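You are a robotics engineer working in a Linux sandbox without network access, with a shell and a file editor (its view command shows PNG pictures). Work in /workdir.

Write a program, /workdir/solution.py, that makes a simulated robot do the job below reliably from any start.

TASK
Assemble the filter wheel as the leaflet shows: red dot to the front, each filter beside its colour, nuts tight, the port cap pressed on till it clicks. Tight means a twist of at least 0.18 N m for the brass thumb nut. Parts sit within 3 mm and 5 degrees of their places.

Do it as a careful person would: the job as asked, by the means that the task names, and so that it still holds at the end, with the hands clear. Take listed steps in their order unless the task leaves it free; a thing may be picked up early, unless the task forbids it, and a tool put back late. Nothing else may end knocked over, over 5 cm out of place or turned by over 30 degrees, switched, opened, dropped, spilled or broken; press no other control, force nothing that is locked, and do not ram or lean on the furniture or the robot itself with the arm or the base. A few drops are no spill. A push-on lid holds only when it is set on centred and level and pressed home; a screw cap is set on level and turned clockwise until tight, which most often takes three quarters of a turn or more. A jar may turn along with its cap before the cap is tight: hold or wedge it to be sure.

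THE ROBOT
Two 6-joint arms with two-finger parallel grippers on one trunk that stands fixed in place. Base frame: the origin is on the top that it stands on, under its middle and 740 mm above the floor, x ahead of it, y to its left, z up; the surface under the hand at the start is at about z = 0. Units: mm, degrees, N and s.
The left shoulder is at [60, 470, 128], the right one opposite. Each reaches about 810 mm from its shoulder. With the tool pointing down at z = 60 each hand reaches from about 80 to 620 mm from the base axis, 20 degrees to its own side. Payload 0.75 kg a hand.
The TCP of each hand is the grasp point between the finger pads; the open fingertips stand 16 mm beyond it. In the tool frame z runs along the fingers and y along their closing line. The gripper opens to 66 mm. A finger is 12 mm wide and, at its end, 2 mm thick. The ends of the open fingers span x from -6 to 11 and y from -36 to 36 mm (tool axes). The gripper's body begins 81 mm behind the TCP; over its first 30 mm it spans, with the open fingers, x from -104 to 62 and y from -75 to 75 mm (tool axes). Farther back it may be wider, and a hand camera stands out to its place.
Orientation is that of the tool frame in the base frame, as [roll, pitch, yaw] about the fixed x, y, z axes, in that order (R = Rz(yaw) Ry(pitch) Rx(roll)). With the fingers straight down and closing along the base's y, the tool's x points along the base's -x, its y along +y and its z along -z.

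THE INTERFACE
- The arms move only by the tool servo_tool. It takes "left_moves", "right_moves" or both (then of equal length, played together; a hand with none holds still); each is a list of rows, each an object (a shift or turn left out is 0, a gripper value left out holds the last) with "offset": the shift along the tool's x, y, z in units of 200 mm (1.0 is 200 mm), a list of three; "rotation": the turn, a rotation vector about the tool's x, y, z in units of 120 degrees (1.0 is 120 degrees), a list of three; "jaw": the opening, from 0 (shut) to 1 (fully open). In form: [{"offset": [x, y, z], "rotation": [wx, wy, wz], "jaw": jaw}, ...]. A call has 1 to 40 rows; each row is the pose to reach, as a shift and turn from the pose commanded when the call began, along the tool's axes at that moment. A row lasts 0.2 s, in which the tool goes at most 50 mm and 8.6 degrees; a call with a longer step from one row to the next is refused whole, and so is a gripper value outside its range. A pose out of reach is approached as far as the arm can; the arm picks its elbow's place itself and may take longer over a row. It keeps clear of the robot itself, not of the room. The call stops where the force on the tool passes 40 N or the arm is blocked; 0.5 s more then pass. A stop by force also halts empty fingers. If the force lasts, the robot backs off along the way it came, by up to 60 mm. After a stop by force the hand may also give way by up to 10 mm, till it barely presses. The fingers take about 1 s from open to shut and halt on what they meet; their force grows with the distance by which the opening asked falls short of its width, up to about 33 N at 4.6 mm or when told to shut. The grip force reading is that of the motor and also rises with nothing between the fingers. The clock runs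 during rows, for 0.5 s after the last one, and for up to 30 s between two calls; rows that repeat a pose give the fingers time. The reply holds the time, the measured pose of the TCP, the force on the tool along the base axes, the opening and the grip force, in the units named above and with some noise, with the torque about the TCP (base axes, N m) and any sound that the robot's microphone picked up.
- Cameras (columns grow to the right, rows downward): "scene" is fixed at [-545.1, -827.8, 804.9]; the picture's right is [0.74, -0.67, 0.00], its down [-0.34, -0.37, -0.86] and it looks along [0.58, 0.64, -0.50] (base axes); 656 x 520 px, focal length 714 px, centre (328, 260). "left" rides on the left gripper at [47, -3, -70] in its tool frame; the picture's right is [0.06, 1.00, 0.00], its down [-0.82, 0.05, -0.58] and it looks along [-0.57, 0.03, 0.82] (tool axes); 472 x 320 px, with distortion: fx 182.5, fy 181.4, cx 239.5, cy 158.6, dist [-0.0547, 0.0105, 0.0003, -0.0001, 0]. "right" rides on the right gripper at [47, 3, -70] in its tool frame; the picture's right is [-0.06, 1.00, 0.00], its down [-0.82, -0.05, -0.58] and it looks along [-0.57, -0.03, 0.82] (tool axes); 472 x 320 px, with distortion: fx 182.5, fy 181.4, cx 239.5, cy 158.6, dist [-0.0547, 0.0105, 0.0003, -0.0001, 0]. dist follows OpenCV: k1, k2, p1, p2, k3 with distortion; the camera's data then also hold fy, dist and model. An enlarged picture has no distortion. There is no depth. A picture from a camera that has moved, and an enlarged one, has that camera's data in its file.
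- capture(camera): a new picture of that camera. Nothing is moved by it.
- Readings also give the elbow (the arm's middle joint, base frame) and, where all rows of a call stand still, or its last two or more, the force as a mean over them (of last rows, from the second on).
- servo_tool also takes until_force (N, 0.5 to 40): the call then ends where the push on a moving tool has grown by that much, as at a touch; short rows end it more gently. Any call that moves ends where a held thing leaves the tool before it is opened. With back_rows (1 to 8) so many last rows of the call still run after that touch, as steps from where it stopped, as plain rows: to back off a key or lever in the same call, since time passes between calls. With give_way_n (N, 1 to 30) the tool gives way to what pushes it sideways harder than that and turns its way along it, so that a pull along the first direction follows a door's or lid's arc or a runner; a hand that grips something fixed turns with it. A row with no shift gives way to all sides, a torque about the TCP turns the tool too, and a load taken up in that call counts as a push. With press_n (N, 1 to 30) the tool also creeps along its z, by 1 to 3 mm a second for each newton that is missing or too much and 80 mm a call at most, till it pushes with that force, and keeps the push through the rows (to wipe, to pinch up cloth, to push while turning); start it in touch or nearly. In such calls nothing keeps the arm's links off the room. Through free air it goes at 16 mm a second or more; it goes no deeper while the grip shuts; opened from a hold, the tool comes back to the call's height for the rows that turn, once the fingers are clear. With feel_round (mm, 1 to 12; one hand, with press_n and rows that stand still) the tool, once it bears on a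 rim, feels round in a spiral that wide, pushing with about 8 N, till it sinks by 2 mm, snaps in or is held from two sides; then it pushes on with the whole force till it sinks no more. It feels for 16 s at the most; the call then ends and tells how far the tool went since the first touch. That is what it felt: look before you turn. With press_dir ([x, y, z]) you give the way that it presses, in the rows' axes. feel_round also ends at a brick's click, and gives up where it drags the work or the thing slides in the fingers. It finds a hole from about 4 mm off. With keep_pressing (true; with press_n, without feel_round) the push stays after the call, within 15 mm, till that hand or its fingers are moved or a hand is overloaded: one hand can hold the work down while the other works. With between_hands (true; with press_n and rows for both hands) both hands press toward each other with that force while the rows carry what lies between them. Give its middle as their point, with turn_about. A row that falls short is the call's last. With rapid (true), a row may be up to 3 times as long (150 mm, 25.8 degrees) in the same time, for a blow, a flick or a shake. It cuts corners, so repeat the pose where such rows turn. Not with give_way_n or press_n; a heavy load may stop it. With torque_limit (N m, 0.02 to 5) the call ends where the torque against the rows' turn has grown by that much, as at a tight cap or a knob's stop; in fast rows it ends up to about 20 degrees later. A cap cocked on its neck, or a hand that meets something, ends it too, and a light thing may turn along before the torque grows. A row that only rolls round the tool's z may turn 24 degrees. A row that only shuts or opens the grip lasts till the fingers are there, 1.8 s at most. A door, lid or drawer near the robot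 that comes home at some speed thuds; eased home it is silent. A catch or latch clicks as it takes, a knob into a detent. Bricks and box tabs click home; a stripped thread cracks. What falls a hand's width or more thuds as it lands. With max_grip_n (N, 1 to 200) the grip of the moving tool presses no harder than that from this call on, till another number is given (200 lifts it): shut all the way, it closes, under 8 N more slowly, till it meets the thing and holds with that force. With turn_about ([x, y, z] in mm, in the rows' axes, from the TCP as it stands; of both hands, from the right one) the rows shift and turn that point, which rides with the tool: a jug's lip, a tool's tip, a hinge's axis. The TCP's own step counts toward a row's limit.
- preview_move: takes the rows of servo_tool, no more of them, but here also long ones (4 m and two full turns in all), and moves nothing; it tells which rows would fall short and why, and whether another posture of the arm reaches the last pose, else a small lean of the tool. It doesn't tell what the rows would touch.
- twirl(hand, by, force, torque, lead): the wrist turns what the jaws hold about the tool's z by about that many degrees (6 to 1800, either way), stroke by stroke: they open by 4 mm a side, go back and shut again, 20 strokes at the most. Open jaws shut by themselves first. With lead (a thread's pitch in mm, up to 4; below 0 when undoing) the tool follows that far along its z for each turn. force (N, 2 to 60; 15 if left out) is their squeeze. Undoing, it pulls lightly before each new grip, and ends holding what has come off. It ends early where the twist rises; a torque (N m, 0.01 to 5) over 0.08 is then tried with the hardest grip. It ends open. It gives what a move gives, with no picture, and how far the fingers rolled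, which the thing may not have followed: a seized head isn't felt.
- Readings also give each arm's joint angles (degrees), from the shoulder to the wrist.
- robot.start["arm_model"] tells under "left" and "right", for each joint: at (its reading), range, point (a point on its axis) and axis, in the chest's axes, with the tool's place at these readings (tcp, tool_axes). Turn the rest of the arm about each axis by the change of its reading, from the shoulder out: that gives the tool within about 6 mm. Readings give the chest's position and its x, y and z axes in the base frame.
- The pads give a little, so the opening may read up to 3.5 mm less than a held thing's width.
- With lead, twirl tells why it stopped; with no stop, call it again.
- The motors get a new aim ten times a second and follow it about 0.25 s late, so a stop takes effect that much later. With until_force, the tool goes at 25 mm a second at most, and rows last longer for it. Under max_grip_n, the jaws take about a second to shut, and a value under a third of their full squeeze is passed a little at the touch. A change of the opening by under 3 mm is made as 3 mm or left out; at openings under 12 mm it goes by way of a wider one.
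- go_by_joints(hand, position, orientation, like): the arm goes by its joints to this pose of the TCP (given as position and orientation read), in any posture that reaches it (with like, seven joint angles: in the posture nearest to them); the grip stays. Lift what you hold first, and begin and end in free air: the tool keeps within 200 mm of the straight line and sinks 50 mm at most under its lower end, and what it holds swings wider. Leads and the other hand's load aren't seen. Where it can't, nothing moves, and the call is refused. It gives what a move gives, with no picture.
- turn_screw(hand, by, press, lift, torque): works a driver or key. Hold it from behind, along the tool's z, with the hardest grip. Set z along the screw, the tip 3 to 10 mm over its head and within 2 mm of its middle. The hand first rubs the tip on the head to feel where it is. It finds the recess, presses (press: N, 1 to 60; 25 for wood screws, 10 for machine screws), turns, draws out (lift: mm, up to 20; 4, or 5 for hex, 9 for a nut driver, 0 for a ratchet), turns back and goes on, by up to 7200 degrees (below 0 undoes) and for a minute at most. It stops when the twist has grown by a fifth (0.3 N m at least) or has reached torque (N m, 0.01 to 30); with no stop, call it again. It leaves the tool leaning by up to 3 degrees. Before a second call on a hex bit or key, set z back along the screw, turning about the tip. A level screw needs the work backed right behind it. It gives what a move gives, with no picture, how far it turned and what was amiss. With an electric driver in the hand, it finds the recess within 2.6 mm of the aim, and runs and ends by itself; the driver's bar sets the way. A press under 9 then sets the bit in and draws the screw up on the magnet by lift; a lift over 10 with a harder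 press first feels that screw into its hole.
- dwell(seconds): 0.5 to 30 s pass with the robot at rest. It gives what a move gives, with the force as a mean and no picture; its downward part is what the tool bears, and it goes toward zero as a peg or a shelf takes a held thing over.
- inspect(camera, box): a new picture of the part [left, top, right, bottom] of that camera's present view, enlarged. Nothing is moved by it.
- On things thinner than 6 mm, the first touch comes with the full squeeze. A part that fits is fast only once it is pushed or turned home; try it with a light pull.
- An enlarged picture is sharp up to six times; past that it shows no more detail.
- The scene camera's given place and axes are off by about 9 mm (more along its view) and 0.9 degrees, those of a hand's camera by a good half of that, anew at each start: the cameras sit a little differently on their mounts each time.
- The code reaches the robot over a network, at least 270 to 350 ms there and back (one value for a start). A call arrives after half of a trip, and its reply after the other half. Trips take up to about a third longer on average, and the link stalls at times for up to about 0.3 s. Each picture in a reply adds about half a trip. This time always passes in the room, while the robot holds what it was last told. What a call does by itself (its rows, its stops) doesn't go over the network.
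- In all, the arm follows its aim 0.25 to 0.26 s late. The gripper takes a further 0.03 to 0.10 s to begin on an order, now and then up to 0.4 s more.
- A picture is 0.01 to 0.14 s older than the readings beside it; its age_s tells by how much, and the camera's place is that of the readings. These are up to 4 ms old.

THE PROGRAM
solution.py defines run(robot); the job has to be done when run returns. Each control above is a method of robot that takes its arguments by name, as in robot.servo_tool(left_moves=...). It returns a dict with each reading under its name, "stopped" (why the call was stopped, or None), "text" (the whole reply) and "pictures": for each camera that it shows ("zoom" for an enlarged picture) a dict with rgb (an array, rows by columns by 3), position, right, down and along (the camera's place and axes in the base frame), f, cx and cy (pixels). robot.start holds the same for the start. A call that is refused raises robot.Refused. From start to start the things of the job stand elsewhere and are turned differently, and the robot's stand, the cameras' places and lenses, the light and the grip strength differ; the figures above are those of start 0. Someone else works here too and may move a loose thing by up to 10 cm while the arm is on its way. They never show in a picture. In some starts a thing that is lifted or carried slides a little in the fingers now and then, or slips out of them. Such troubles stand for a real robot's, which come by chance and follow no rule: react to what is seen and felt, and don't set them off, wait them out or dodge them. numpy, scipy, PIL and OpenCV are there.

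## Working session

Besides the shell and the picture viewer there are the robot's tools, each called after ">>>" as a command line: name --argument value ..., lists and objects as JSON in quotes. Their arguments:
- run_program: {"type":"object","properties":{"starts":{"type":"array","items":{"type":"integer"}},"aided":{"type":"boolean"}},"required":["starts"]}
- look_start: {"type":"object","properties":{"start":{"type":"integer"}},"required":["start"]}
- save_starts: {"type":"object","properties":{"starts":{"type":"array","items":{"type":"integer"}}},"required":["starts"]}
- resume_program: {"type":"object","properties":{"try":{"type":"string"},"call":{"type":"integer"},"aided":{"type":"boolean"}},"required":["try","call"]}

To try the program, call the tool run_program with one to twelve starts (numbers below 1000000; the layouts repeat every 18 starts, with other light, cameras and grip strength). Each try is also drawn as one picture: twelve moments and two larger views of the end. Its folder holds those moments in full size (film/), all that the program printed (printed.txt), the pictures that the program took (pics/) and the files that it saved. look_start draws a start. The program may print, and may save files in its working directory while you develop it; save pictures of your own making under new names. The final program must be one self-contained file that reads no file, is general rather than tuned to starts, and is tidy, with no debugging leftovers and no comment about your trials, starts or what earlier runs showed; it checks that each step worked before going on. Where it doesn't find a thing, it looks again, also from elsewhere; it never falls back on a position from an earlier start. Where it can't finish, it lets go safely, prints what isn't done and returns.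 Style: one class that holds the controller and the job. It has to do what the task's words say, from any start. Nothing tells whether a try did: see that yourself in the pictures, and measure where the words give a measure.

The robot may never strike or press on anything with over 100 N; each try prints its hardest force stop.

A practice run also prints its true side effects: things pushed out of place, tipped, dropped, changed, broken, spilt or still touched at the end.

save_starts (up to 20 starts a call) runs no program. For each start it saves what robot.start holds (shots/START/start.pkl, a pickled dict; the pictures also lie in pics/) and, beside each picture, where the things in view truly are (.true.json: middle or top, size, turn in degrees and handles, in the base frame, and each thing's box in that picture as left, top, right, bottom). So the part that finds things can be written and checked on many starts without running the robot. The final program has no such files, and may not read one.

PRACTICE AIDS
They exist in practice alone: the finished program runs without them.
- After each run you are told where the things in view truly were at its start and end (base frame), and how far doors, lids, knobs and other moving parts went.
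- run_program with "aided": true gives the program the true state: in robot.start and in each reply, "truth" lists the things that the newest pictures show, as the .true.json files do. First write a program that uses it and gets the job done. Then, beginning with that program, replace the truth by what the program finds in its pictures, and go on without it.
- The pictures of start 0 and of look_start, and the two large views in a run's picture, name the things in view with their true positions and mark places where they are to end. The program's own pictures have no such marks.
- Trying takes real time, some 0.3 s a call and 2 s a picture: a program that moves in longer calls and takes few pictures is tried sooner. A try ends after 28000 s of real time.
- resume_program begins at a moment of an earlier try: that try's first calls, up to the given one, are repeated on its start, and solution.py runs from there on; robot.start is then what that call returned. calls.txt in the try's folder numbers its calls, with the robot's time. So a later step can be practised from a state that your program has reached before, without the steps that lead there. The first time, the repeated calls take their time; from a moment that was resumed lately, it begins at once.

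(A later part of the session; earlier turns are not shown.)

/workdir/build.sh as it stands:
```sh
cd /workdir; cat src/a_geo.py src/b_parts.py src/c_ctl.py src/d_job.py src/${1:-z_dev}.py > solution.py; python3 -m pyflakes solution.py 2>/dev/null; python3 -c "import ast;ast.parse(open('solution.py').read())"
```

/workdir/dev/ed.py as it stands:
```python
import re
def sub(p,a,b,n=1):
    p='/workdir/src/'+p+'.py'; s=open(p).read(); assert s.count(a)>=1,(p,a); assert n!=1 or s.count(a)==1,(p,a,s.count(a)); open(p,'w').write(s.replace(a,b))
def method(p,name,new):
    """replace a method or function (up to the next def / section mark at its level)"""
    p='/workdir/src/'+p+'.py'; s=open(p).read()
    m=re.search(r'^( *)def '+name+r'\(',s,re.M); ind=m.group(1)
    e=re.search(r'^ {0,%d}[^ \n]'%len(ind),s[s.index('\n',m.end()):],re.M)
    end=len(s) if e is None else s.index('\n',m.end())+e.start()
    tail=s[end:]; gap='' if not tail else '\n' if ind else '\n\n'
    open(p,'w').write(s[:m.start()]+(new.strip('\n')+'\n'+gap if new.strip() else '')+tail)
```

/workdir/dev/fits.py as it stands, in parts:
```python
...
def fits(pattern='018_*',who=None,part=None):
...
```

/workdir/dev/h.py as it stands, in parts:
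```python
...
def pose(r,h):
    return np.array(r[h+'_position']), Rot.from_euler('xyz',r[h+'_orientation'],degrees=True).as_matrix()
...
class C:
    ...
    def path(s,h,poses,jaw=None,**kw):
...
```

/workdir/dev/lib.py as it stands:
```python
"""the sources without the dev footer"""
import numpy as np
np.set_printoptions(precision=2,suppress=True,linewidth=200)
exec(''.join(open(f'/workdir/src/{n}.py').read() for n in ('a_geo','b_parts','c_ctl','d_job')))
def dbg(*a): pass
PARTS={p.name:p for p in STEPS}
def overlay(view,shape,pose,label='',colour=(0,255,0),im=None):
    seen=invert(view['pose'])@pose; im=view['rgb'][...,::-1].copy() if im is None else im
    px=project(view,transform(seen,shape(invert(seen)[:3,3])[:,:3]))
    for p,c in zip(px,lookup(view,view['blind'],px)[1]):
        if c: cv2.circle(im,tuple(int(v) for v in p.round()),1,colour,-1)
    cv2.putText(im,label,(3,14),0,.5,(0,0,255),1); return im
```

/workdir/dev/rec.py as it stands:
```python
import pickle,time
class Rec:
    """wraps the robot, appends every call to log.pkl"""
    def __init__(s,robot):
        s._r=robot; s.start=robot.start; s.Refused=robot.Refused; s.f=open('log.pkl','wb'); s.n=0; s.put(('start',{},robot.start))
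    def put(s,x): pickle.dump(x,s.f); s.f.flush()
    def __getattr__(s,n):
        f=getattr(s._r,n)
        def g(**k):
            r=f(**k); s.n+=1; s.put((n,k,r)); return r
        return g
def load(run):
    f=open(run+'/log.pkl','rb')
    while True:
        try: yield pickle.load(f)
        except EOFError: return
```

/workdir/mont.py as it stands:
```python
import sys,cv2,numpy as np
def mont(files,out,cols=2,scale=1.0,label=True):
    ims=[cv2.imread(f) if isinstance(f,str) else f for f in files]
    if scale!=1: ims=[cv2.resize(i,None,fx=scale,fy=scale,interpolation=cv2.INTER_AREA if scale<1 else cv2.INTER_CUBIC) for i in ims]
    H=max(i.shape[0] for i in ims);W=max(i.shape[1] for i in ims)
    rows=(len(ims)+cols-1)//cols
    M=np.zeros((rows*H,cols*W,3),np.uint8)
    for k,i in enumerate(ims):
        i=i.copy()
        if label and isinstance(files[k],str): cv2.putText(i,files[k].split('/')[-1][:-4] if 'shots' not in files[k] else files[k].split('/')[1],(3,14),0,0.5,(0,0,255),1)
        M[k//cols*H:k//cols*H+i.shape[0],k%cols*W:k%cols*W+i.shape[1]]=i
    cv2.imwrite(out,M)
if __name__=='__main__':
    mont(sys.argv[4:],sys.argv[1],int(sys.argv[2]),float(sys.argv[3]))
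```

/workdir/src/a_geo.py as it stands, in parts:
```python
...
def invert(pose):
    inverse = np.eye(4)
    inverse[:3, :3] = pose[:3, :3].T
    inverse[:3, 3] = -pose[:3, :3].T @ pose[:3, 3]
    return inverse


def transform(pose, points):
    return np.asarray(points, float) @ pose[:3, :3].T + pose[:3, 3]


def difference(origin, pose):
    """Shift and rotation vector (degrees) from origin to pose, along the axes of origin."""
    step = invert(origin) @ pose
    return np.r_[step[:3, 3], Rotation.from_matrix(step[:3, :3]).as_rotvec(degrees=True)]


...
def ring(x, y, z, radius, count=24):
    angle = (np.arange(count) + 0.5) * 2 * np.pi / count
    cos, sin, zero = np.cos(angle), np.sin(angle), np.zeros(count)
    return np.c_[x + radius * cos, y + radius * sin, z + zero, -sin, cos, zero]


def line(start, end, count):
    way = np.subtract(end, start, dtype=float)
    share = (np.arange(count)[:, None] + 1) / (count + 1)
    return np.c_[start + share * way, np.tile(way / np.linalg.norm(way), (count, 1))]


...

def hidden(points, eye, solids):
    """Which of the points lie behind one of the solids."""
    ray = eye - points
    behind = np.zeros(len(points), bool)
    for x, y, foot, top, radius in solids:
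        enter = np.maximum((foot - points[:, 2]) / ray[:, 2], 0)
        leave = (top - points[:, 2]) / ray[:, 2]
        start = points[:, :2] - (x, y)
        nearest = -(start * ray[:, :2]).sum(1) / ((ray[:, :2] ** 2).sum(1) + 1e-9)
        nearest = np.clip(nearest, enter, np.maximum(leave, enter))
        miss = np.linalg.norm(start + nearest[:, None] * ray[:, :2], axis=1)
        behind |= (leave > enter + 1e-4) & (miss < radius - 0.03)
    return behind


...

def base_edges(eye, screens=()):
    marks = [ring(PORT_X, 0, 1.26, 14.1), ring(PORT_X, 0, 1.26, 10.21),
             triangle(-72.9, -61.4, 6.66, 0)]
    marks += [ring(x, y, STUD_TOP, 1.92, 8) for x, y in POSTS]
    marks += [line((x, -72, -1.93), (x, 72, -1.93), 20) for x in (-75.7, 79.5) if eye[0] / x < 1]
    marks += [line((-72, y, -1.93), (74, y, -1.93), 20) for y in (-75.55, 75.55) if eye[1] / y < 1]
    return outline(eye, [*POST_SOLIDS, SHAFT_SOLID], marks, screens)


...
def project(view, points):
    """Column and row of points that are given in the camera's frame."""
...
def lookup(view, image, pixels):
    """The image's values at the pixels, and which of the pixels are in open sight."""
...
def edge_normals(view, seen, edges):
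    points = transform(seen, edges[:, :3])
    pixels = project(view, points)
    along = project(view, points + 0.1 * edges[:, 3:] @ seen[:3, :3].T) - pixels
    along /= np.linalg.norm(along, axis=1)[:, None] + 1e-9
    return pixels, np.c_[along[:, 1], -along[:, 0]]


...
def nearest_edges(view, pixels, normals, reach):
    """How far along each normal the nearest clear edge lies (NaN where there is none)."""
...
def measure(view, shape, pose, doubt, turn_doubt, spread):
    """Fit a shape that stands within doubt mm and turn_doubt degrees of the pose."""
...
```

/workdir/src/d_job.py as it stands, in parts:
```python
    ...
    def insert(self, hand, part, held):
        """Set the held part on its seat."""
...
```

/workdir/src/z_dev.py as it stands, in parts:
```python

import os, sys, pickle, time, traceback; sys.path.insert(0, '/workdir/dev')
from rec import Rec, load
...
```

```bash
cd /workdir; for s in 148 132; do awk '/==== right nut/,0' runs/020_start$s/dbg.txt | sed -e "s/'name': 'brass thumb nut', //; s/'size': \[26.0, 26.0, 14.0\], //; s/'tilt': 0, //" | cut -c1-230; done;  grep -E "down|truth|gripped|spot" runs/020_start*/dbg.txt | cut -c1-220 | head -40;  python3 - <<'E'
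import glob,cv2,sys
sys.path.insert(0,'.')
from mont import mont
fs=sorted(glob.glob('runs/020_start*/tip_*.png'))
ims=[]
for f in fs:
    i=cv2.imread(f)[:,60:420].copy(); cv2.putText(i,f[14:],(3,14),0,.5,(0,0,255),1); ims.append(i)
mont(ims,'/tmp/m.png',4,0.9)
E
```

```text
[241 t410] ==== right nut
[245 t415] examine right nut [424. 174.] 0.97 0.90 [422.46 173.14   0.22] 0.00
[248 t422] arrive [-2.23 -1.02 -1.55  0.28 -0.3  -0.07]
[250 t424] arrive [-1.98  0.68 -2.4  -0.02 -0.29  0.01]
[252 t427] arrive [-0.02 -0.11 -3.59  0.07 -0.41 -0.27]
[254 t430] arrive [ 0.45  0.32 -3.12 -0.03 -0.2  -0.18]
[256 t433] arrive [ 0.73 -0.74 -1.45 -0.03  0.09 -0.19]
[257 t435] gripped 24.30
[264 t445] held 0.77 [ 0.31 -0.16 -1.02  0.12 -0.18  0.  ] [-0.34  0.04 22.14]
[265 t445] carrier base 0.78 [-0.17 -0.11 -0.25  0.1  -0.07 -0.  ]
[267 t449] line [-0.3   0.52  0.   -0.18  0.07 -0.06] 10.37
[268 t453] line [-1.43 -0.68 -0.    0.02  0.15 -0.06] 7.69
[269 t456] line [-0.79  0.42  0.   -0.08 -0.22 -0.15] 10.42
[270 t460] line [-0.51  0.06  0.   -0.04 -0.2  -0.15] 9.23
[271 t462] entered [-0.93  0.33  0.57  0.16 -0.18 -0.14] [0.7, -1.3, 2.3]
[272 t463] seated [-1.64  0.44 -8.96  0.16 -0.27 -0.12] [-0.7, 1.0, 13.5] 
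[277 t472] arrive [ 1.11 -1.28 -1.39 -0.05  0.1   0.14]
[279 t474] arrive [ 0.54  0.88 -0.34  0.17  0.01  0.15]
[283 t485] stroke 0.00 j6 -149.85 24.70 33.40  []
[288 t503] stroke 0.03 j6 -150.10 24.30 33.20  []
[293 t519] stroke 0.08 j6 -149.35 24.30 33.00  []
[298 t535] stroke 0.07 j6 -149.79 24.70 33.30  []
[302 t543] arrive [ 0.83 -1.26 -3.19  0.18  0.2  -0.17]
[304 t546] arrive [-0.26 -0.36  0.99  0.06  0.11 -0.03]
[308 t556] stroke 0.06 j6 -149.70 24.30 32.80  []
[312 t564] arrive [ 0.   -0.72 -3.95  0.26  0.5   0.05]
[314 t567] arrive [-1.17  0.35 -2.6   0.06  0.2   0.05]
[316 t570] arrive [ 0.42 -0.57 -2.06  0.16  0.4   0.06]
[318 t573] arrive [ 0.37 -0.25 -1.06  0.16  0.41 -0.03]
[322 t583] stroke 0.05 j6 -149.26 24.30 33.50  []
[326 t591] arrive [ 1.2  -0.8  -2.57  0.17  0.3  -0.06]
[328 t594] arrive [ 1.62 -0.74 -3.13  0.26  0.6   0.05]
[330 t597] arrive [ 1.5  -0.76 -2.4   0.07  0.1   0.03]
[332 t600] arrive [ 0.64 -0.49 -0.07  0.27  0.41 -0.13]
[336 t611] stroke 0.04 j6 -149.84 24.70 32.30  []
[341 t620] step 0.07 j6 142.24 24.70 33.50  []
[343 t622] step 0.05 j6 134.44 24.70 32.80  []
[345 t625] step 0.04 j6 126.05 24.70 32.50  []
[347 t627] step 0.07 j6 118.36 24.70 33.20  []
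[349 t630] step 0.05 j6 110.18 24.70 33.00  []
[351 t632] step 0.05 j6 102.44 24.70 33.40  []
[353 t634] step 0.10 j6 94.41 24.70 32.40  []
[355 t637] step 0.27 j6 87.74 24.70 33.00  []
[357 t638] more 0.24 j6 85.42 24.70 32.90  []
[359 t640] more 0.25 j6 83.47 24.70 32.80  []
[361 t642] more 0.22 j6 81.41 24.30 33.10  []
[363 t644] more 0.19 j6 79.09 24.30 33.20  []
[368 t651] slow 0.15 -0.03 j6 148.85 24.70 33.30 stopped in row 6 (left hand): the torque grew by t []
[373 t666] slow 0.2 0.01 j6 140.84 24.30 32.90 stopped in row 24 (left hand): the torque grew by  []
[378 t679] slow 0.25 -0.03 j6 137.71 24.30 33.70 stopped in row 31 (left hand): the torque grew by  []
[382 t685] arrive [ 0.15 -1.04 -1.1   0.17  0.21 -0.15]
[386 t696] slow 0.3 0.35 j6 137.05 24.30 33.00  []
[391 t702] back -0.16 j6 149.57 25.10 32.90  []
[393 t703] back -0.22 j6 151.08 25.10 32.90  []
[395 t705] back -0.23 j6 152.42 25.10 33.00  []
[397 t706] back -0.27 j6 154.22 24.70 32.80  []
[399 t708] back -0.14 j6 155.82 24.70 33.10  []
[401 t709] back -0.20 j6 157.31 24.70 33.10  []
[403 t711] back -0.13 j6 159.34 24.70 33.00  []
[405 t713] back -0.10 j6 160.86 24.70 33.10  []
[408 t723] twirl fingers rolled: 60.0 | strokes: 1 j6 101.98 39.50 0.10  []
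[414 t730] check 0.84 [ 0.19  0.15  0.56 -1.85  0.8   0.  ]
[226 t395] ==== right nut
[230 t402] examine right nut [422.  72.] 0.97 0.86 [420.95  71.25  -0.92] 0.00
[237 t417] arrive [ 1.17  1.13  1.96 -0.43  0.41 -0.01]
[239 t419] arrive [-1.23 -1.42 -4.25  0.22 -0.35  0.08]
[241 t422] arrive [-0.03 -0.09 -2.24  0.2  -0.15  0.08]
[243 t425] arrive [ 0.07 -0.49 -3.14  0.31 -0.15 -0.03]
[245 t428] arrive [ 0.17 -1.28 -1.44  0.4  -0.04 -0.13]
[246 t429] gripped 24.50
[248 t433] TROUBLE the left arm was stopped: stopped in row 5 (left hand): the held thing left the tool; the commanded pose is now the measured one [420.64  70.93 135.64] 0.00
[251 t437] examine right nut [420.64  70.93] no colour
[257 t445] round [420.64  70.93] [array([406., -20.]), array([368., 154.])]
[263 t459] examine right nut [406. -20.] 0.96 0.51 [405.58 -19.35  -0.28] -0.00
[271 t477] examine right nut [368. 154.] 0.98 0.94 [368.21 153.22  -0.27] -0.00
[274 t482] arrive [-0.12  0.12 -0.38 -0.05 -0.14  0.19]
[275 t484] gripped 24.80
[277 t487] free 1.19 [147.99 -95.91  19.88]
[280 t494] held 0.77 [ 0.9  -0.89 -2.03  1.08 -0.2  -0.  ] [-1.34  0.01 21.91]
[292 t516] examine right nut [148. -96.] 0.94 0.86 [149.78 -95.1    0.31] -0.00
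[295 t522] arrive [-0.46  0.73 -0.42 -0.02 -0.05 -0.19]
[296 t524] gripped 24.80
[301 t530] held 0.81 [ 0.05  0.81 -1.27 -0.07  0.17 -0.  ] [-0.62 -0.04 20.41]
[302 t530] carrier base 0.77 [ 0.28  0.11  0.41 -0.02  0.03  0.02]
[304 t535] line [ 0.43 -0.53  0.    0.24  0.24 -0.08] 7.84
[305 t538] line [ 0.23 -0.53  0.    0.05 -0.11  0.23] 7.85
[306 t542] line [-1.16 -0.42  0.    0.07  0.23  0.22] 8.25
[307 t545] line [ 0.34  0.28  0.    0.3  -0.14  0.33] 8.04
[308 t547] entered [0.42 0.36 1.16 0.08 0.41 0.35] [0.4, 0.6, 1.7]
[309 t549] seated [ 0.22 -0.17 -5.12  0.05  0.22  0.38] [0.5, 1.8, 8.6] 
[314 t556] arrive [-1.21 -0.23 -1.34  0.24  0.28 -0.06]
[316 t559] arrive [ 0.43 -1.07 -1.47  0.01 -0.02 -0.23]
[318 t562] arrive [ 0.11  0.01 -1.2  -0.16  0.    0.16]
[322 t572] stroke 0.05 j6 147.40 24.50 25.20  [{'centre': [243.0, -87.0, 78.0], 'yaw': -120.0, 'foot_top_z': [71.0, 85.0]}]
[327 t585] stroke -0.01 j6 146.88 24.80 24.80  [{'centre': [243.0, -87.0, 77.0], 'yaw': -59.0, 'foot_top_z': [70.0, 84.0]}]
[332 t599] stroke 0.04 j6 146.76 24.80 25.20  [{'centre': [243.0, -87.0, 77.0], 'yaw': 3.0, 'foot_top_z': [70.0, 84.0]}]
[337 t613] stroke 0.01 j6 147.01 24.80 25.00  [{'centre': [243.0, -87.0, 76.0], 'yaw': 61.0, 'foot_top_z': [69.0, 83.0]}]
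[342 t629] stroke 0.02 j6 146.75 24.80 25.50  [{'centre': [243.0, -87.0, 75.0], 'yaw': 128.0, 'foot_top_z': [68.0, 82.0]}]
[347 t643] stroke 0.02 j6 147.00 24.50 25.20  [{'centre': [243.0, -87.0, 74.0], 'yaw': -168.0, 'foot_top_z': [67.0, 81.0]}]
[352 t659] stroke 0.02 j6 146.96 24.80 25.00  [{'centre': [243.0, -87.0, 73.0], 'yaw': -105.0, 'foot_top_z': [66.0, 80.0]}]
[357 t668] step 0.10 j6 -144.63 24.50 25.00  [{'centre': [243.0, -87.0, 73.0], 'yaw': -113.0, 'foot_top_z': [66.0, 80.0]}]
[359 t670] step 0.05 j6 -136.90 24.50 25.10  [{'centre': [243.0, -87.0, 73.0], 'yaw': -121.0, 'foot_top_z': [66.0, 80.0]}]
[361 t672] step 0.06 j6 -128.56 24.50 25.20  [{'centre': [243.0, -87.0, 73.0], 'yaw': -129.0, 'foot_top_z': [66.0, 80.0]}]
[363 t675] step 0.06 j6 -120.88 24.50 25.30  [{'centre': [243.0, -87.0, 73.0], 'yaw': -137.0, 'foot_top_z': [66.0, 80.0]}]
[365 t677] step 0.08 j6 -112.91 24.50 24.70  [{'centre': [243.0, -87.0, 73.0], 'yaw': -145.0, 'foot_top_z': [66.0, 80.0]}]
[367 t680] step 0.11 j6 -104.79 24.50 24.60  [{'centre': [243.0, -87.0, 73.0], 'yaw': -153.0, 'foot_top_z': [66.0, 80.0]}]
[369 t682] step 0.06 j6 -96.95 24.50 24.20  [{'centre': [243.0, -87.0, 73.0], 'yaw': -161.0, 'foot_top_z': [66.0, 80.0]}]
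[371 t684] step 0.10 j6 -89.18 24.50 25.40  [{'centre': [243.0, -87.0, 73.0], 'yaw': -169.0, 'foot_top_z': [66.0, 80.0]}]
[373 t686] step 0.24 j6 -81.63 24.80 24.60  [{'centre': [243.0, -87.0, 73.0], 'yaw': -174.0, 'foot_top_z': [66.0, 80.0]}]
[375 t688] more 0.18 j6 -79.63 24.80 24.90  [{'centre': [243.0, -87.0, 73.0], 'yaw': -174.0, 'foot_top_z': [66.0, 80.0]}]
[377 t690] more 0.15 j6 -77.17 24.80 25.40  [{'centre': [243.0, -87.0, 73.0], 'yaw': -174.0, 'foot_top_z': [66.0, 80.0]}]
[379 t692] more 0.16 j6 -75.37 24.50 25.70  [{'centre': [243.0, -87.0, 73.0], 'yaw': -174.0, 'foot_top_z': [66.0, 80.0]}]
[381 t693] more 0.06 j6 -73.15 24.50 25.10  [{'centre': [243.0, -87.0, 73.0], 'yaw': -174.0, 'foot_top_z': [66.0, 80.0]}]
[386 t701] slow 0.15 0.04 j6 -150.18 24.80 25.00 stopped in row 9 (right hand): the torque grew by  [{'centre': [243.0, -87.0, 73.0], 'yaw': -174.0, 'foot_top_z': [66.0, 80.0]}]
[391 t714] slow 0.2 0.09 j6 -138.44 24.80 24.80  [{'centre': [243.0, -87.0, 73.0], 'yaw': -175.0, 'foot_top_z': [66.0, 80.0]}]
[396 t726] slow 0.25 0.15 j6 -138.27 24.80 24.90  [{'centre': [243.0, -87.0, 73.0], 'yaw': -176.0, 'foot_top_z': [66.0, 80.0]}]
[401 t739] slow 0.3 0.12 j6 -137.97 24.80 24.60  [{'centre': [243.0, -87.0, 73.0], 'yaw': -176.0, 'foot_top_z': [66.0, 80.0]}]
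[406 t744] back -0.10 j6 -152.79 24.80 25.20  [{'centre': [243.0, -87.0, 73.0], 'yaw': -176.0, 'foot_top_z': [66.0, 80.0]}]
[408 t745] back -0.14 j6 -154.19 24.80 24.50  [{'centre': [243.0, -87.0, 73.0], 'yaw': -176.0, 'foot_top_z': [66.0, 80.0]}]
[410 t747] back -0.09 j6 -155.50 24.80 25.30  [{'centre': [243.0, -87.0, 73.0], 'yaw': -176.0, 'foot_top_z': [66.0, 80.0]}]
[412 t749] back -0.15 j6 -156.80 24.80 24.70  [{'centre': [243.0, -87.0, 73.0], 'yaw': -176.0, 'foot_top_z': [66.0, 80.0]}]
[414 t750] back -0.18 j6 -158.32 24.50 25.30  [{'centre': [243.0, -87.0, 73.0], 'yaw': -176.0, 'foot_top_z': [66.0, 80.0]}]
[416 t752] back -0.22 j6 -159.61 24.50 24.30  [{'centre': [243.0, -87.0, 73.0], 'yaw': -176.0, 'foot_top_z': [66.0, 80.0]}]
[418 t753] back -0.25 j6 -161.04 24.50 25.20  [{'centre': [243.0, -87.0, 73.0], 'yaw': -176.0, 'foot_top_z': [66.0, 80.0]}]
[420 t755] back -0.22 j6 -162.63 24.50 25.20  [{'centre': [243.0, -87.0, 73.0], 'yaw': -175.0, 'foot_top_z': [66.0, 80.0]}]
[423 t764] twirl fingers rolled: 60.0 | strokes: 1 j6 -104.20 39.10 0.10  [{'centre': [243.0, -87.0, 73.0], 'yaw': -175.0, 'foot_top_z': [66.0, 80.0]}]
[429 t771] check 0.80 [-0.02 -0.46  0.7   0.33  0.88 -0.  ]
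runs/020_start132/dbg.txt:[90 t161] gripped 23.80
runs/020_start132/dbg.txt:[92 t165] spot (np.float64(94.53041838477179), array([150., -30.,   0.]))
runs/020_start132/dbg.txt:[103 t184] gripped 23.80 [-0.2, -4.6, 1.2]
runs/020_start132/dbg.txt:[108 t194] down [-0.95 -0.28  0.18  0.04 -0.15  0.2 ] [-0.2, -0.1, 2.7]
runs/020_start132/dbg.txt:[117 t206] truth [{'name': 'green filter cell', 'centre': [149.0, -36.0, 12.0], 'size': [25.0, 25.0, 15.0], 'yaw': 168.0, 'tilt': 90, 'foot_top_z': [-2.0, 27.0]}]
runs/020_start132/dbg.txt:[122 t216] gripped 23.80 [0.1, 3.5, 3.6]
runs/020_start132/dbg.txt:[127 t225] down [-1.58  0.92 -0.16 -0.04 -0.53 -0.04] [0.6, -0.6, 6.8]
runs/020_start132/dbg.txt:[136 t237] truth [{'name': 'green filter cell', 'centre': [148.0, -39.0, 8.0], 'size': [25.0, 25.0, 15.0], 'yaw': 81.0, 'tilt': 180, 'foot_top_z': [0.0, 15.0]}]
runs/020_start132/dbg.txt:[148 t262] gripped 32.60
runs/020_start132/dbg.txt:[150 t265] spot (np.float64(85.44003745317531), array([150.,  60.,   0.]))
runs/020_start132/dbg.txt:[161 t284] gripped 32.60 [-1.2, 2.7, 1.6]
runs/020_start132/dbg.txt:[166 t294] down [-4.4   1.44 -1.68 -0.86 -0.7   0.11] [-1.1, 4.3, 9.3]
runs/020_start132/dbg.txt:[175 t306] truth [{'name': 'port cap', 'centre': [140.0, 86.0, 6.0], 'size': [34.0, 34.0, 12.0], 'yaw': 173.0, 'tilt': 180, 'foot_top_z': [0.0, 12.0]}]
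runs/020_start132/dbg.txt:[180 t315] gripped 32.30 [-0.2, -0.8, 1.5]
runs/020_start132/dbg.txt:[185 t325] down [-9.1   4.9  -1.78  0.04 -1.51 -0.23] [-0.2, -1.1, 7.5]
runs/020_start132/dbg.txt:[194 t338] truth [{'name': 'port cap', 'centre': [154.0, 63.0, 6.0], 'size': [34.0, 34.0, 12.0], 'yaw': 174.0, 'tilt': 180, 'foot_top_z': [0.0, 12.0]}]
runs/020_start132/dbg.txt:[209 t365] gripped 29.20
runs/020_start132/dbg.txt:[246 t429] gripped 24.50
runs/020_start132/dbg.txt:[275 t484] gripped 24.80
runs/020_start132/dbg.txt:[296 t524] gripped 24.80
runs/020_start148/dbg.txt:[90 t167] gripped 23.60
runs/020_start148/dbg.txt:[92 t171] spot (np.float64(76.02631123499285), array([ 330., -180.,    0.]))
runs/020_start148/dbg.txt:[105 t191] gripped 23.60 [5.7, 5.3, 7.6]
runs/020_start148/dbg.txt:[110 t201] down [-0.54 -1.83  0.09  0.34 -0.44  0.31] [0.1, -0.5, 5.6]
runs/020_start148/dbg.txt:[119 t214] truth [{'name': 'green filter cell', 'centre': [325.0, -190.0, 12.0], 'size': [25.0, 25.0, 15.0], 'yaw': -44.0, 'tilt': 90, 'foot_top_z': [-5.0, 30.0]}]
runs/020_start148/dbg.txt:[124 t223] gripped 23.60 [1.3, 2.3, 2.4]
runs/020_start148/dbg.txt:[129 t233] down [ 2.22  0.72  1.99 -0.02  0.15  0.09] [1.0, 1.3, 3.5]
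runs/020_start148/dbg.txt:[138 t245] truth []
runs/020_start148/dbg.txt:[167 t290] gripped 32.30
runs/020_start148/dbg.txt:[169 t294] spot (np.float64(59.39696961966999), array([410., 250.,   0.]))
runs/020_start148/dbg.txt:[180 t312] gripped 32.30 [-3.7, 1.0, 5.0]
runs/020_start148/dbg.txt:[185 t321] down [ 4.   -4.53 -9.36  0.35  1.49  0.35] [1.6, -0.1, 2.5]
runs/020_start148/dbg.txt:[194 t333] truth []
runs/020_start148/dbg.txt:[199 t343] gripped 0.00 [-1.4, 0.2, 1.3]
runs/020_start148/dbg.txt:[204 t352] down [ 1.82  0.56  1.46 -0.07  0.32 -0.37] [-0.1, -0.2, 2.8]
runs/020_start148/dbg.txt:[213 t365] truth []
runs/020_start148/dbg.txt:[227 t390] gripped 28.90
runs/020_start148/dbg.txt:[257 t435] gripped 24.30
```

View /tmp/m.png

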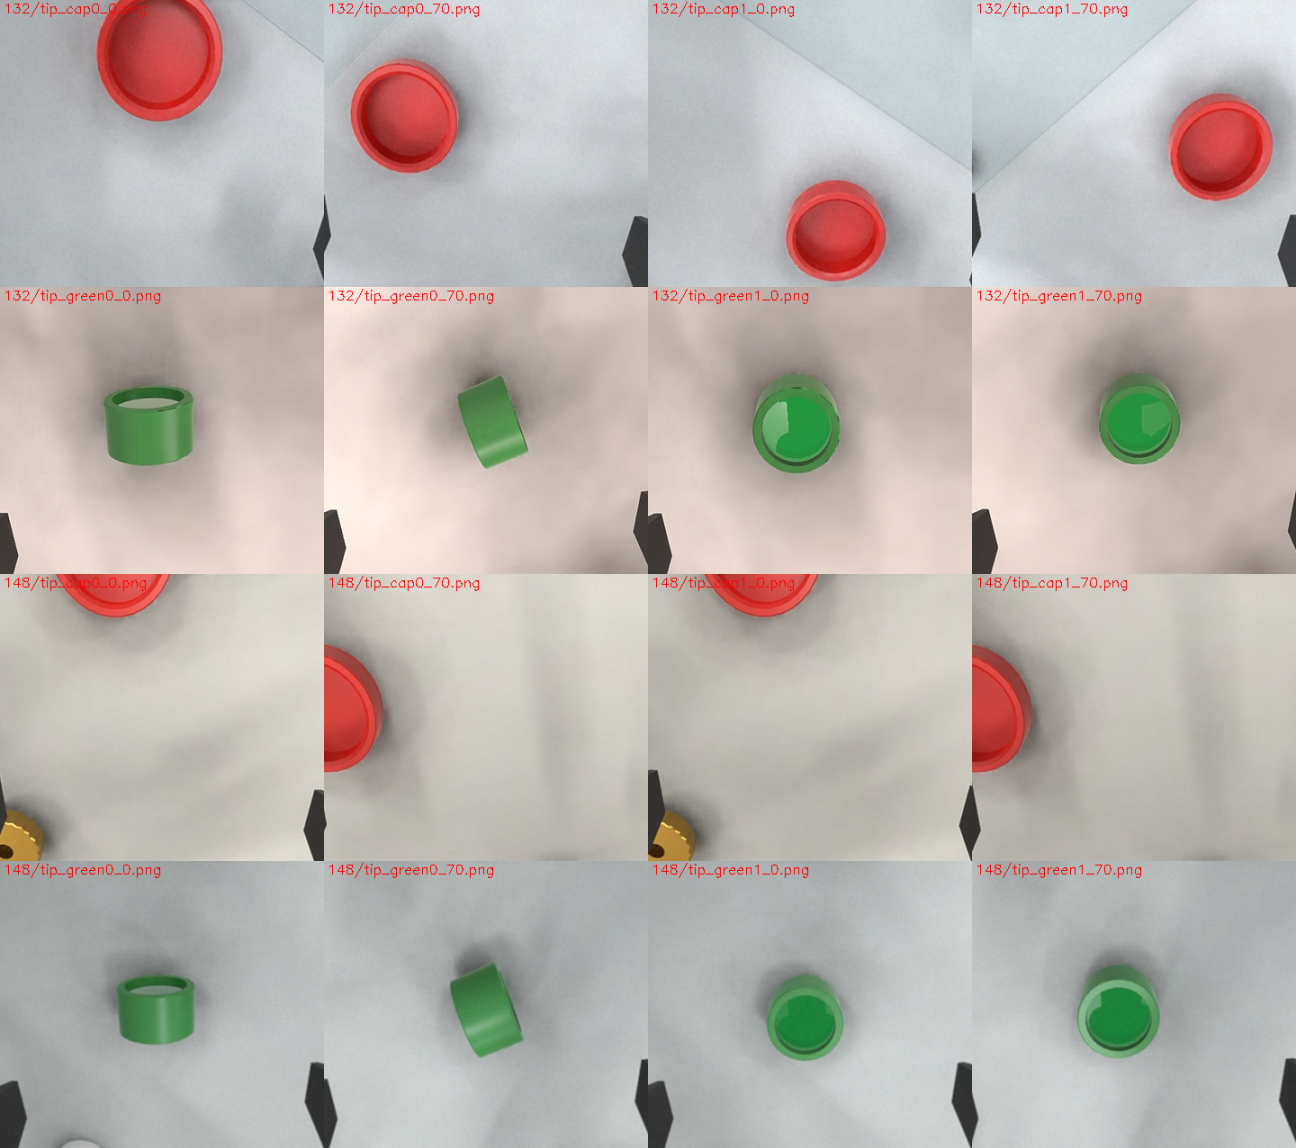

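```bash
cd /workdir && python3 - <<'E'
import sys; sys.path[:0]=['dev','.']
from lib import *; from fits import fits; from mont import mont
ims=[]
def crop(view,pose,lab):
    c=project(view,transform(invert(view['pose']),transform(pose,[(0,0,9)])))[0]
    s=view['f']/np.linalg.norm(view['pose'][:3,3]-pose[:3,3])*19
    im=cv2.getRectSubPix(view['rgb'][...,::-1].copy(),(int(2*s),int(2*s)),tuple(map(float,c)))
    im=cv2.resize(im,(340,340),interpolation=cv2.INTER_CUBIC); cv2.putText(im,lab,(3,14),0,.5,(0,0,255),1); return im
for run,n,who,name,view,guess,out,loc in fits('020_*',None,'green'):
    if who=='tip':
        p,m=measure(view,cell_edges,guess,14,0,(3,3,1,.5,.5,.1)); 
        if name=='green0' and len([1 for _ in ims])>5: continue
        ims.append(crop(view,p,f'{run} {name} {m:.2f}'))
    elif who=='examine': ims.append(crop(view,out[0],f'{run} upright {out[1]:.2f}'))
mont(ims[:8],'/tmp/m.png',4,1.0)
E
```

```text
(no output)
```

View /tmp/m.png

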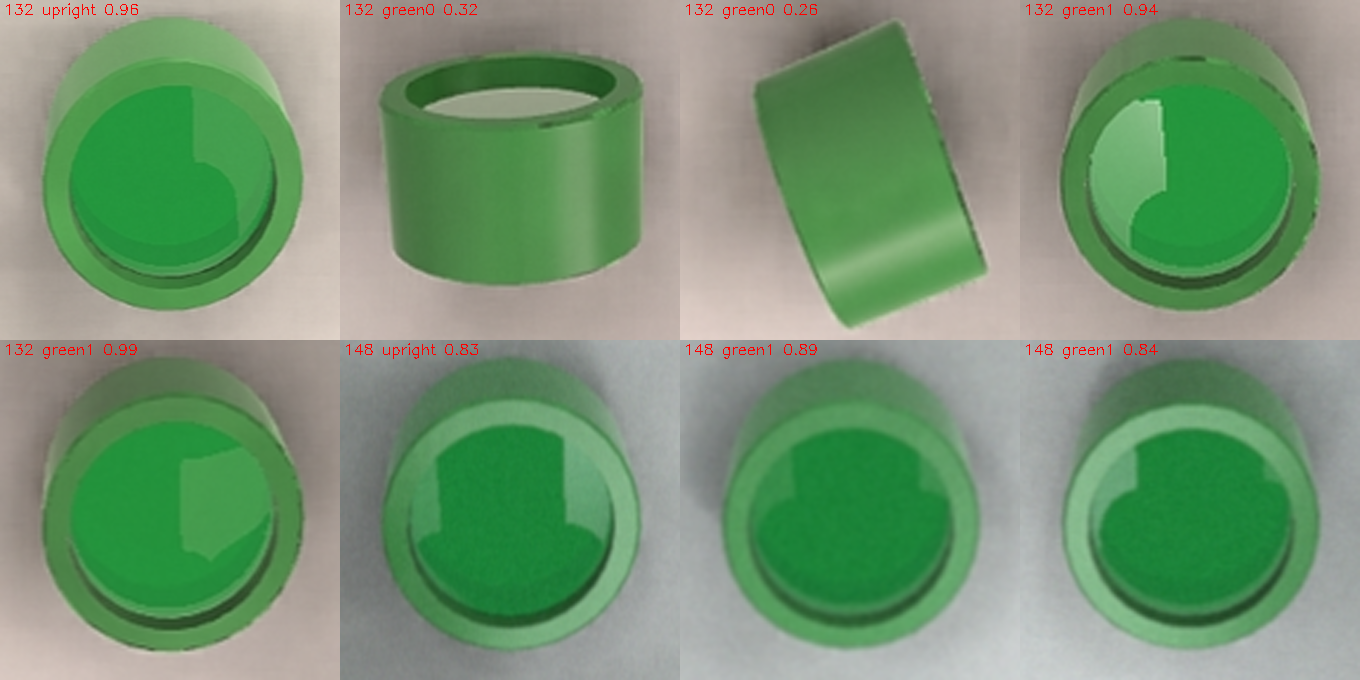

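```bash
cd /workdir && python3 - <<'E'
import sys,glob; sys.path.insert(0,'dev')
from rec import load
import numpy as np
for run in sorted(glob.glob('runs/01[0-9]*')+glob.glob('runs/02*')):
    o={'left':[], 'right':[]}
    try:
        for name,k,r in load(run):
            for h in o:
                if h+'_finger_gap' in r and 15<r[h+'_finger_gap']<34 and r[h+'_gripper_force']>12: o[h].append(r[h+'_gripper_force'])
    except Exception as e: pass
    if any(o.values()): print(run[5:],{h:round(float(np.median(v)),1) for h,v in o.items() if v}, end='; ')
E
for r in 108 109 115; do grep -B3 tight runs/018_start$r/dbg.txt | grep -E "stroke|tight" | cut -c1-120 | tail -9; done
```

```text
014_start112 {'left': 21.1, 'right': 20.9}; 014_start114 {'left': 21.2, 'right': 21.0}; 015_start114 {'left': 21.1, 'right': 21.0}; 016_start114 {'left': 21.0}; 017_start106 {'left': 23.0}; 017_start112 {'left': 20.9}; 018_start108 {'left': 33.0, 'right': 33.0}; 018_start109 {'left': 29.0, 'right': 29.0}; 018_start111 {'left': 33.0, 'right': 33.1}; 018_start115 {'left': 32.0, 'right': 32.0}; 018_start117 {'right': 33.0}; 018_start120 {'left': 31.1, 'right': 31.0}; 019_start130 {'left': 25.1, 'right': 25.0}; 019_start135 {'left': 30.9, 'right': 31.1}; 020_start132 {'left': 25.0, 'right': 25.0}; 020_start148 {'left': 33.1, 'right': 32.9}; [578 t1039] stroke 2096 [ 0.23  0.72 -0.69] 0.00 24.60 [0.45 0.48 0.18] 
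[583 t1049] stroke 2166 [-0.6   0.37  0.16] -0.21 24.40 [-0.36 -1.7   0.33] stopped in row 8 (left hand): the torque gre
[591 t1059] tight 2166 [0.36, 0.43, 0.37, 0.39, 0.3] 24.90 [0.87 0.42 0.15] 
[722 t1317] tight 2177 [0.21, 0.18, 0.18, 0.17, 0.26] 24.60 [0.37 0.37 0.19] 
[793 t1468] stroke 1796 [-0.17  0.36 -0.16] 0.02 24.40 [0.04 1.09 0.22] 
[798 t1483] stroke 2096 [-0.54  0.31 -0.09] 0.01 24.40 [0.15 0.99 0.61] 
[803 t1493] stroke 2178 [-0.29  0.45  0.25] -0.19 24.40 [ 0.43 -1.12  0.12] stopped in row 9 (left hand): the torque gre
[811 t1504] tight 2178 [0.24, 0.17, 0.13, 0.21, 0.25] 24.40 [ 0.85  0.35 -0.22] 
[636 t1120] stroke 2160 [-0.34 -0.03 -0.26] -0.19 24.80 [ 0.16 -0.73 -0.46] stopped in row 7 (left hand): the torque gre
[644 t1131] tight 2160 [0.25, 0.2, 0.17, 0.14, 0.2] 24.40 [ 0.67 -0.14 -0.27] 
[713 t1270] stroke 1796 [ 0.51 -0.03  0.46] 0.03 24.40 [ 0.37 -0.31  0.97] 
[718 t1284] stroke 2096 [ 0.6  -0.15  0.86] 0.05 24.40 [ 0.27 -0.3   1.37] 
[723 t1294] stroke 2173 [1.64 0.12 0.37] -0.14 24.40 [0.43 0.79 0.38] stopped in row 9 (left hand): the torque grew by t
[731 t1304] tight 2173 [0.24, 0.29, 0.33, 0.35, 0.27] 24.60 [-0.43 -0.21  0.48] 
[806 t1461] stroke 2096 [0.49 0.04 0.44] 0.07 24.60 [ 0.71 -0.02  0.93] 
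[811 t1472] stroke 2187 [ 0.43 -0.17  0.94] -0.18 24.90 [ 0.59 -0.54  1.03] stopped in row 10 (left hand): the torque gr
[822 t1485] tight 2187 [0.25, 0.24, 0.19, 0.17, 0.07] 24.80 [ 1.79  0.22 -1.77] 
[517 t903] stroke 2095 [0.12 0.18 1.16] 0.09 24.50 [0.25 0.39 1.76] 
[522 t913] stroke 2155 [-0.42 -0.05  1.12] -0.10 24.70 [ 0.02 -0.5   1.25] stopped in row 7 (left hand): the torque grew
[530 t923] tight 2155 [0.37, 0.37, 0.39, 0.41, 0.43] 24.80 [-0.53 -0.14  1.12] 
[644 t1144] stroke 1796 [ 0.08  0.52 -1.34] 0.05 24.70 [ 0.29  0.93 -0.92] 
[649 t1158] stroke 2096 [ 0.02  0.64 -0.81] 0.04 24.60 [ 0.22  0.9  -0.3 ] 
[654 t1169] stroke 2172 [-0.01  0.69 -0.36] -0.20 25.00 [ 0.37 -0.31 -0.1 ] stopped in row 9 (right hand): the torque gr
[662 t1178] tight 2172 [0.38, 0.41, 0.3, 0.32, 0.32] 24.60 [0.13 0.51 0.01] 
[789 t1429] stroke 2175 [-0.64  0.62 -0.24] -0.26 24.50 [ 0.34 -0.88  0.08] stopped in row 9 (right hand): the torque gr
[797 t1438] tight 2175 [0.39, 0.34, 0.38, 0.38, 0.4] 24.60 [1.39 0.63 0.13] 
```

```bash
cd /workdir && cp -r src src_v1 && python3 - <<'E'
import sys; sys.path.insert(0,'dev')
from ed import sub, method
method('a_geo','hidden','''
def hidden(points, eye, solids):
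    """Which of the points lie behind one of the solids."""
    ray = eye - points
    behind = np.zeros(len(points), bool)
    for x, y, foot, top, radius in solids:
        levels = (np.array([[foot], [top]]) - points[:, 2]) / (ray[:, 2] + 1e-9)
        enter, leave = levels.min(0).clip(0, 1), levels.max(0).clip(0, 1)
        start = points[:, :2] - (x, y)
        nearest = -(start * ray[:, :2]).sum(1) / ((ray[:, :2] ** 2).sum(1) + 1e-9)
        miss = np.linalg.norm(start + nearest.clip(enter, leave)[:, None] * ray[:, :2], axis=1)
        behind |= (leave > enter + 1e-4) & (miss < radius - 0.03)
    return behind
''')
method('a_geo','outline','''
def outline(eye, solids, marks=()):
    """The edge points of the solids, and the marks on them, that the eye sees."""
    edges = list(marks)
    for x, y, foot, top, radius in solids:
        count = int(np.clip(3 * radius, 12, 64))
        edges += [ring(x, y, top, radius, count), ring(x, y, foot, radius, count)]
        toward = np.arctan2(eye[1] - y, eye[0] - x)
        aside = np.arccos(min(radius / np.hypot(eye[0] - x, eye[1] - y), 1))
        for angle in (toward - aside, toward + aside) if aside > 0 else ():
            flank = (x + radius * np.cos(angle), y + radius * np.sin(angle))
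            edges.append(line((*flank, foot), (*flank, top), int(np.clip((top - foot) / 2, 1, 8))))
    edges = np.vstack(edges)
    return edges[~hidden(edges[:, :3], eye, solids)]


def recess(eye, radius, mouth, floor):
    """What the eye sees of the edge round the floor of a hole, through the hole's mouth."""
    edge = ring(0, 0, floor, radius, 32)
    share = (mouth - floor) / (eye[2] - floor + 1e-9)
    through = edge[:, :2] + share * (eye[:2] - edge[:, :2])
    return edge[(0 < share < 1) & (np.linalg.norm(through, axis=1) < radius - 0.4)]


def posed(shape, stance):
    """The shape, turned and shifted to this stance."""
    def edges(eye):
        own = shape(transform(invert(stance), eye))
        return np.c_[transform(stance, own[:, :3]), own[:, 3:] @ stance[:3, :3].T]
    return edges


def screened(shape, solids):
    """The shape without the edges that these solids hide."""
    def edges(eye):
        own = shape(eye)
        return own[~hidden(own[:, :3], eye, solids)]
    return edges
''')
s=open('src/a_geo.py').read()
s=s.replace('(eye, screens=()):','(eye):').replace(', marks, screens)',', marks)')
open('src/a_geo.py','w').write(s)
E
cat > dev/shapefit.py <<'E'
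import sys; sys.path[:0]=['/workdir/dev','/workdir']
from lib import *; from fits import fits; from mont import mont
def ringfit(view,pose,edge,dirs,reach=4):
    """least squares offsets of an edge set along the given 3d directions (per point)"""
    seen=invert(view['pose'])@pose
    px,n=edge_normals(view,seen,edge); clear=lookup(view,view['blind'],px)[1]
    if clear.sum()<5: return None
    off=nearest_edges(view,px[clear],n[clear],reach); ok=np.isfinite(off)
    if ok.sum()<5: return None
    A=np.array([((project(view,transform(seen,edge[clear,:3]+0.1*d[clear]))-px[clear])*n[clear]).sum(1)/0.1 for d in dirs]).T[ok]
    return least_squares(lambda x:A@x-off[ok],np.zeros(len(dirs)),loss='cauchy',f_scale=0.7).x
def radial(e): return np.c_[e[:,:2]/np.linalg.norm(e[:,:2],axis=1)[:,None],0*e[:,0]]
def up(e): return np.tile([0,0,1.],(len(e),1))
def eye_of(view,pose): return transform(invert(pose),view['pose'][:3,3])
E
python3 - <<'E'
import sys; sys.path[:0]=['/workdir/dev','/workdir']
from shapefit import *
for who in ('examine','sight_held'):
  o=[]
  for run,n,w,name,view,guess,out,loc in fits('018_start1[01]*',who,'cell'):
    if out[1]<0.8: continue
    e=recess(eye_of(view,out[0]),10.12,15,12.3)
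    r=ringfit(view,out[0],e,[up(e)],5)
    if r is not None: o.append(r[0])
  print(who,np.percentile(o,[10,25,50,75,90])+12.3)
for run,n,w,name,view,guess,out,loc in fits('020*',None,'green'):
    if name=='green0' or w not in('tip','examine'): continue
    p,m=measure(view,cell_edges,guess,14,0,(3,3,1,.5,.5,.1)); e=recess(eye_of(view,p),10.12,15,12.3)
    print(run,name,m,ringfit(view,p,e,[up(e)],5)+12.3)
# nut radius and heights
for who in ('examine','sight_held'):
  o=[]
  for run,n,w,name,view,guess,out,loc in fits('018_start1[01]*',who,'nut'):
    if out[1]<0.7: continue
    p=loc['held'] if who=='sight_held' else out[0]
    o.append(difference(p,out[0]) if who=='sight_held' else np.r_[out[0][2,3]])
  print(who,np.mean(o,0),np.std(o,0))
for part in ('cell','cap','bush','wheel','cover'):
  o=[difference(loc['held'],out[0]) for run,n,w,name,view,guess,out,loc in fits('018_start1[01]*','sight_held',part) if out[1]>.6]
  print(part,np.median(o,0),np.std(o,0))
E
```

```text
examine [11.77 11.9  12.02 12.12 12.24]
sight_held [11.87 11.88 11.95 11.99 12.02]
132 green cell 0.9603960396039604 [11.9]
132 green1 0.94 [12.25]
132 green1 0.9900990099009901 [12.22]
148 green cell 0.8 [11.75]
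148 green1 0.8811881188118812 [12.16]
148 green1 0.8415841584158416 [12.22]
examine [-0.2] [0.98]
sight_held [ 0.29 -0.25 -0.78 -0.11  0.15  0.  ] [0.28 0.38 0.58 0.39 0.51 0.  ]
cell [ 0.08 -0.06 -0.01 -0.06  0.22  0.  ] [0.31 0.4  0.83 0.81 0.75 0.  ]
cap [0.   0.12 0.41 0.02 0.05 0.  ] [0.25 0.11 0.34 0.18 0.13 0.  ]
bush [-0.01  0.39  0.16  0.13 -0.04  0.  ] [0.44 0.41 0.41 0.17 0.13 0.  ]
wheel [-0.07 -0.15 -0.26  0.01  0.15  0.11] [0.41 0.34 0.14 0.21 0.54 0.1 ]
cover [-0.11  0.13 -0.05 -0.   -0.08  0.05] [0.04 0.16 0.44 0.12 0.16 0.04]
```

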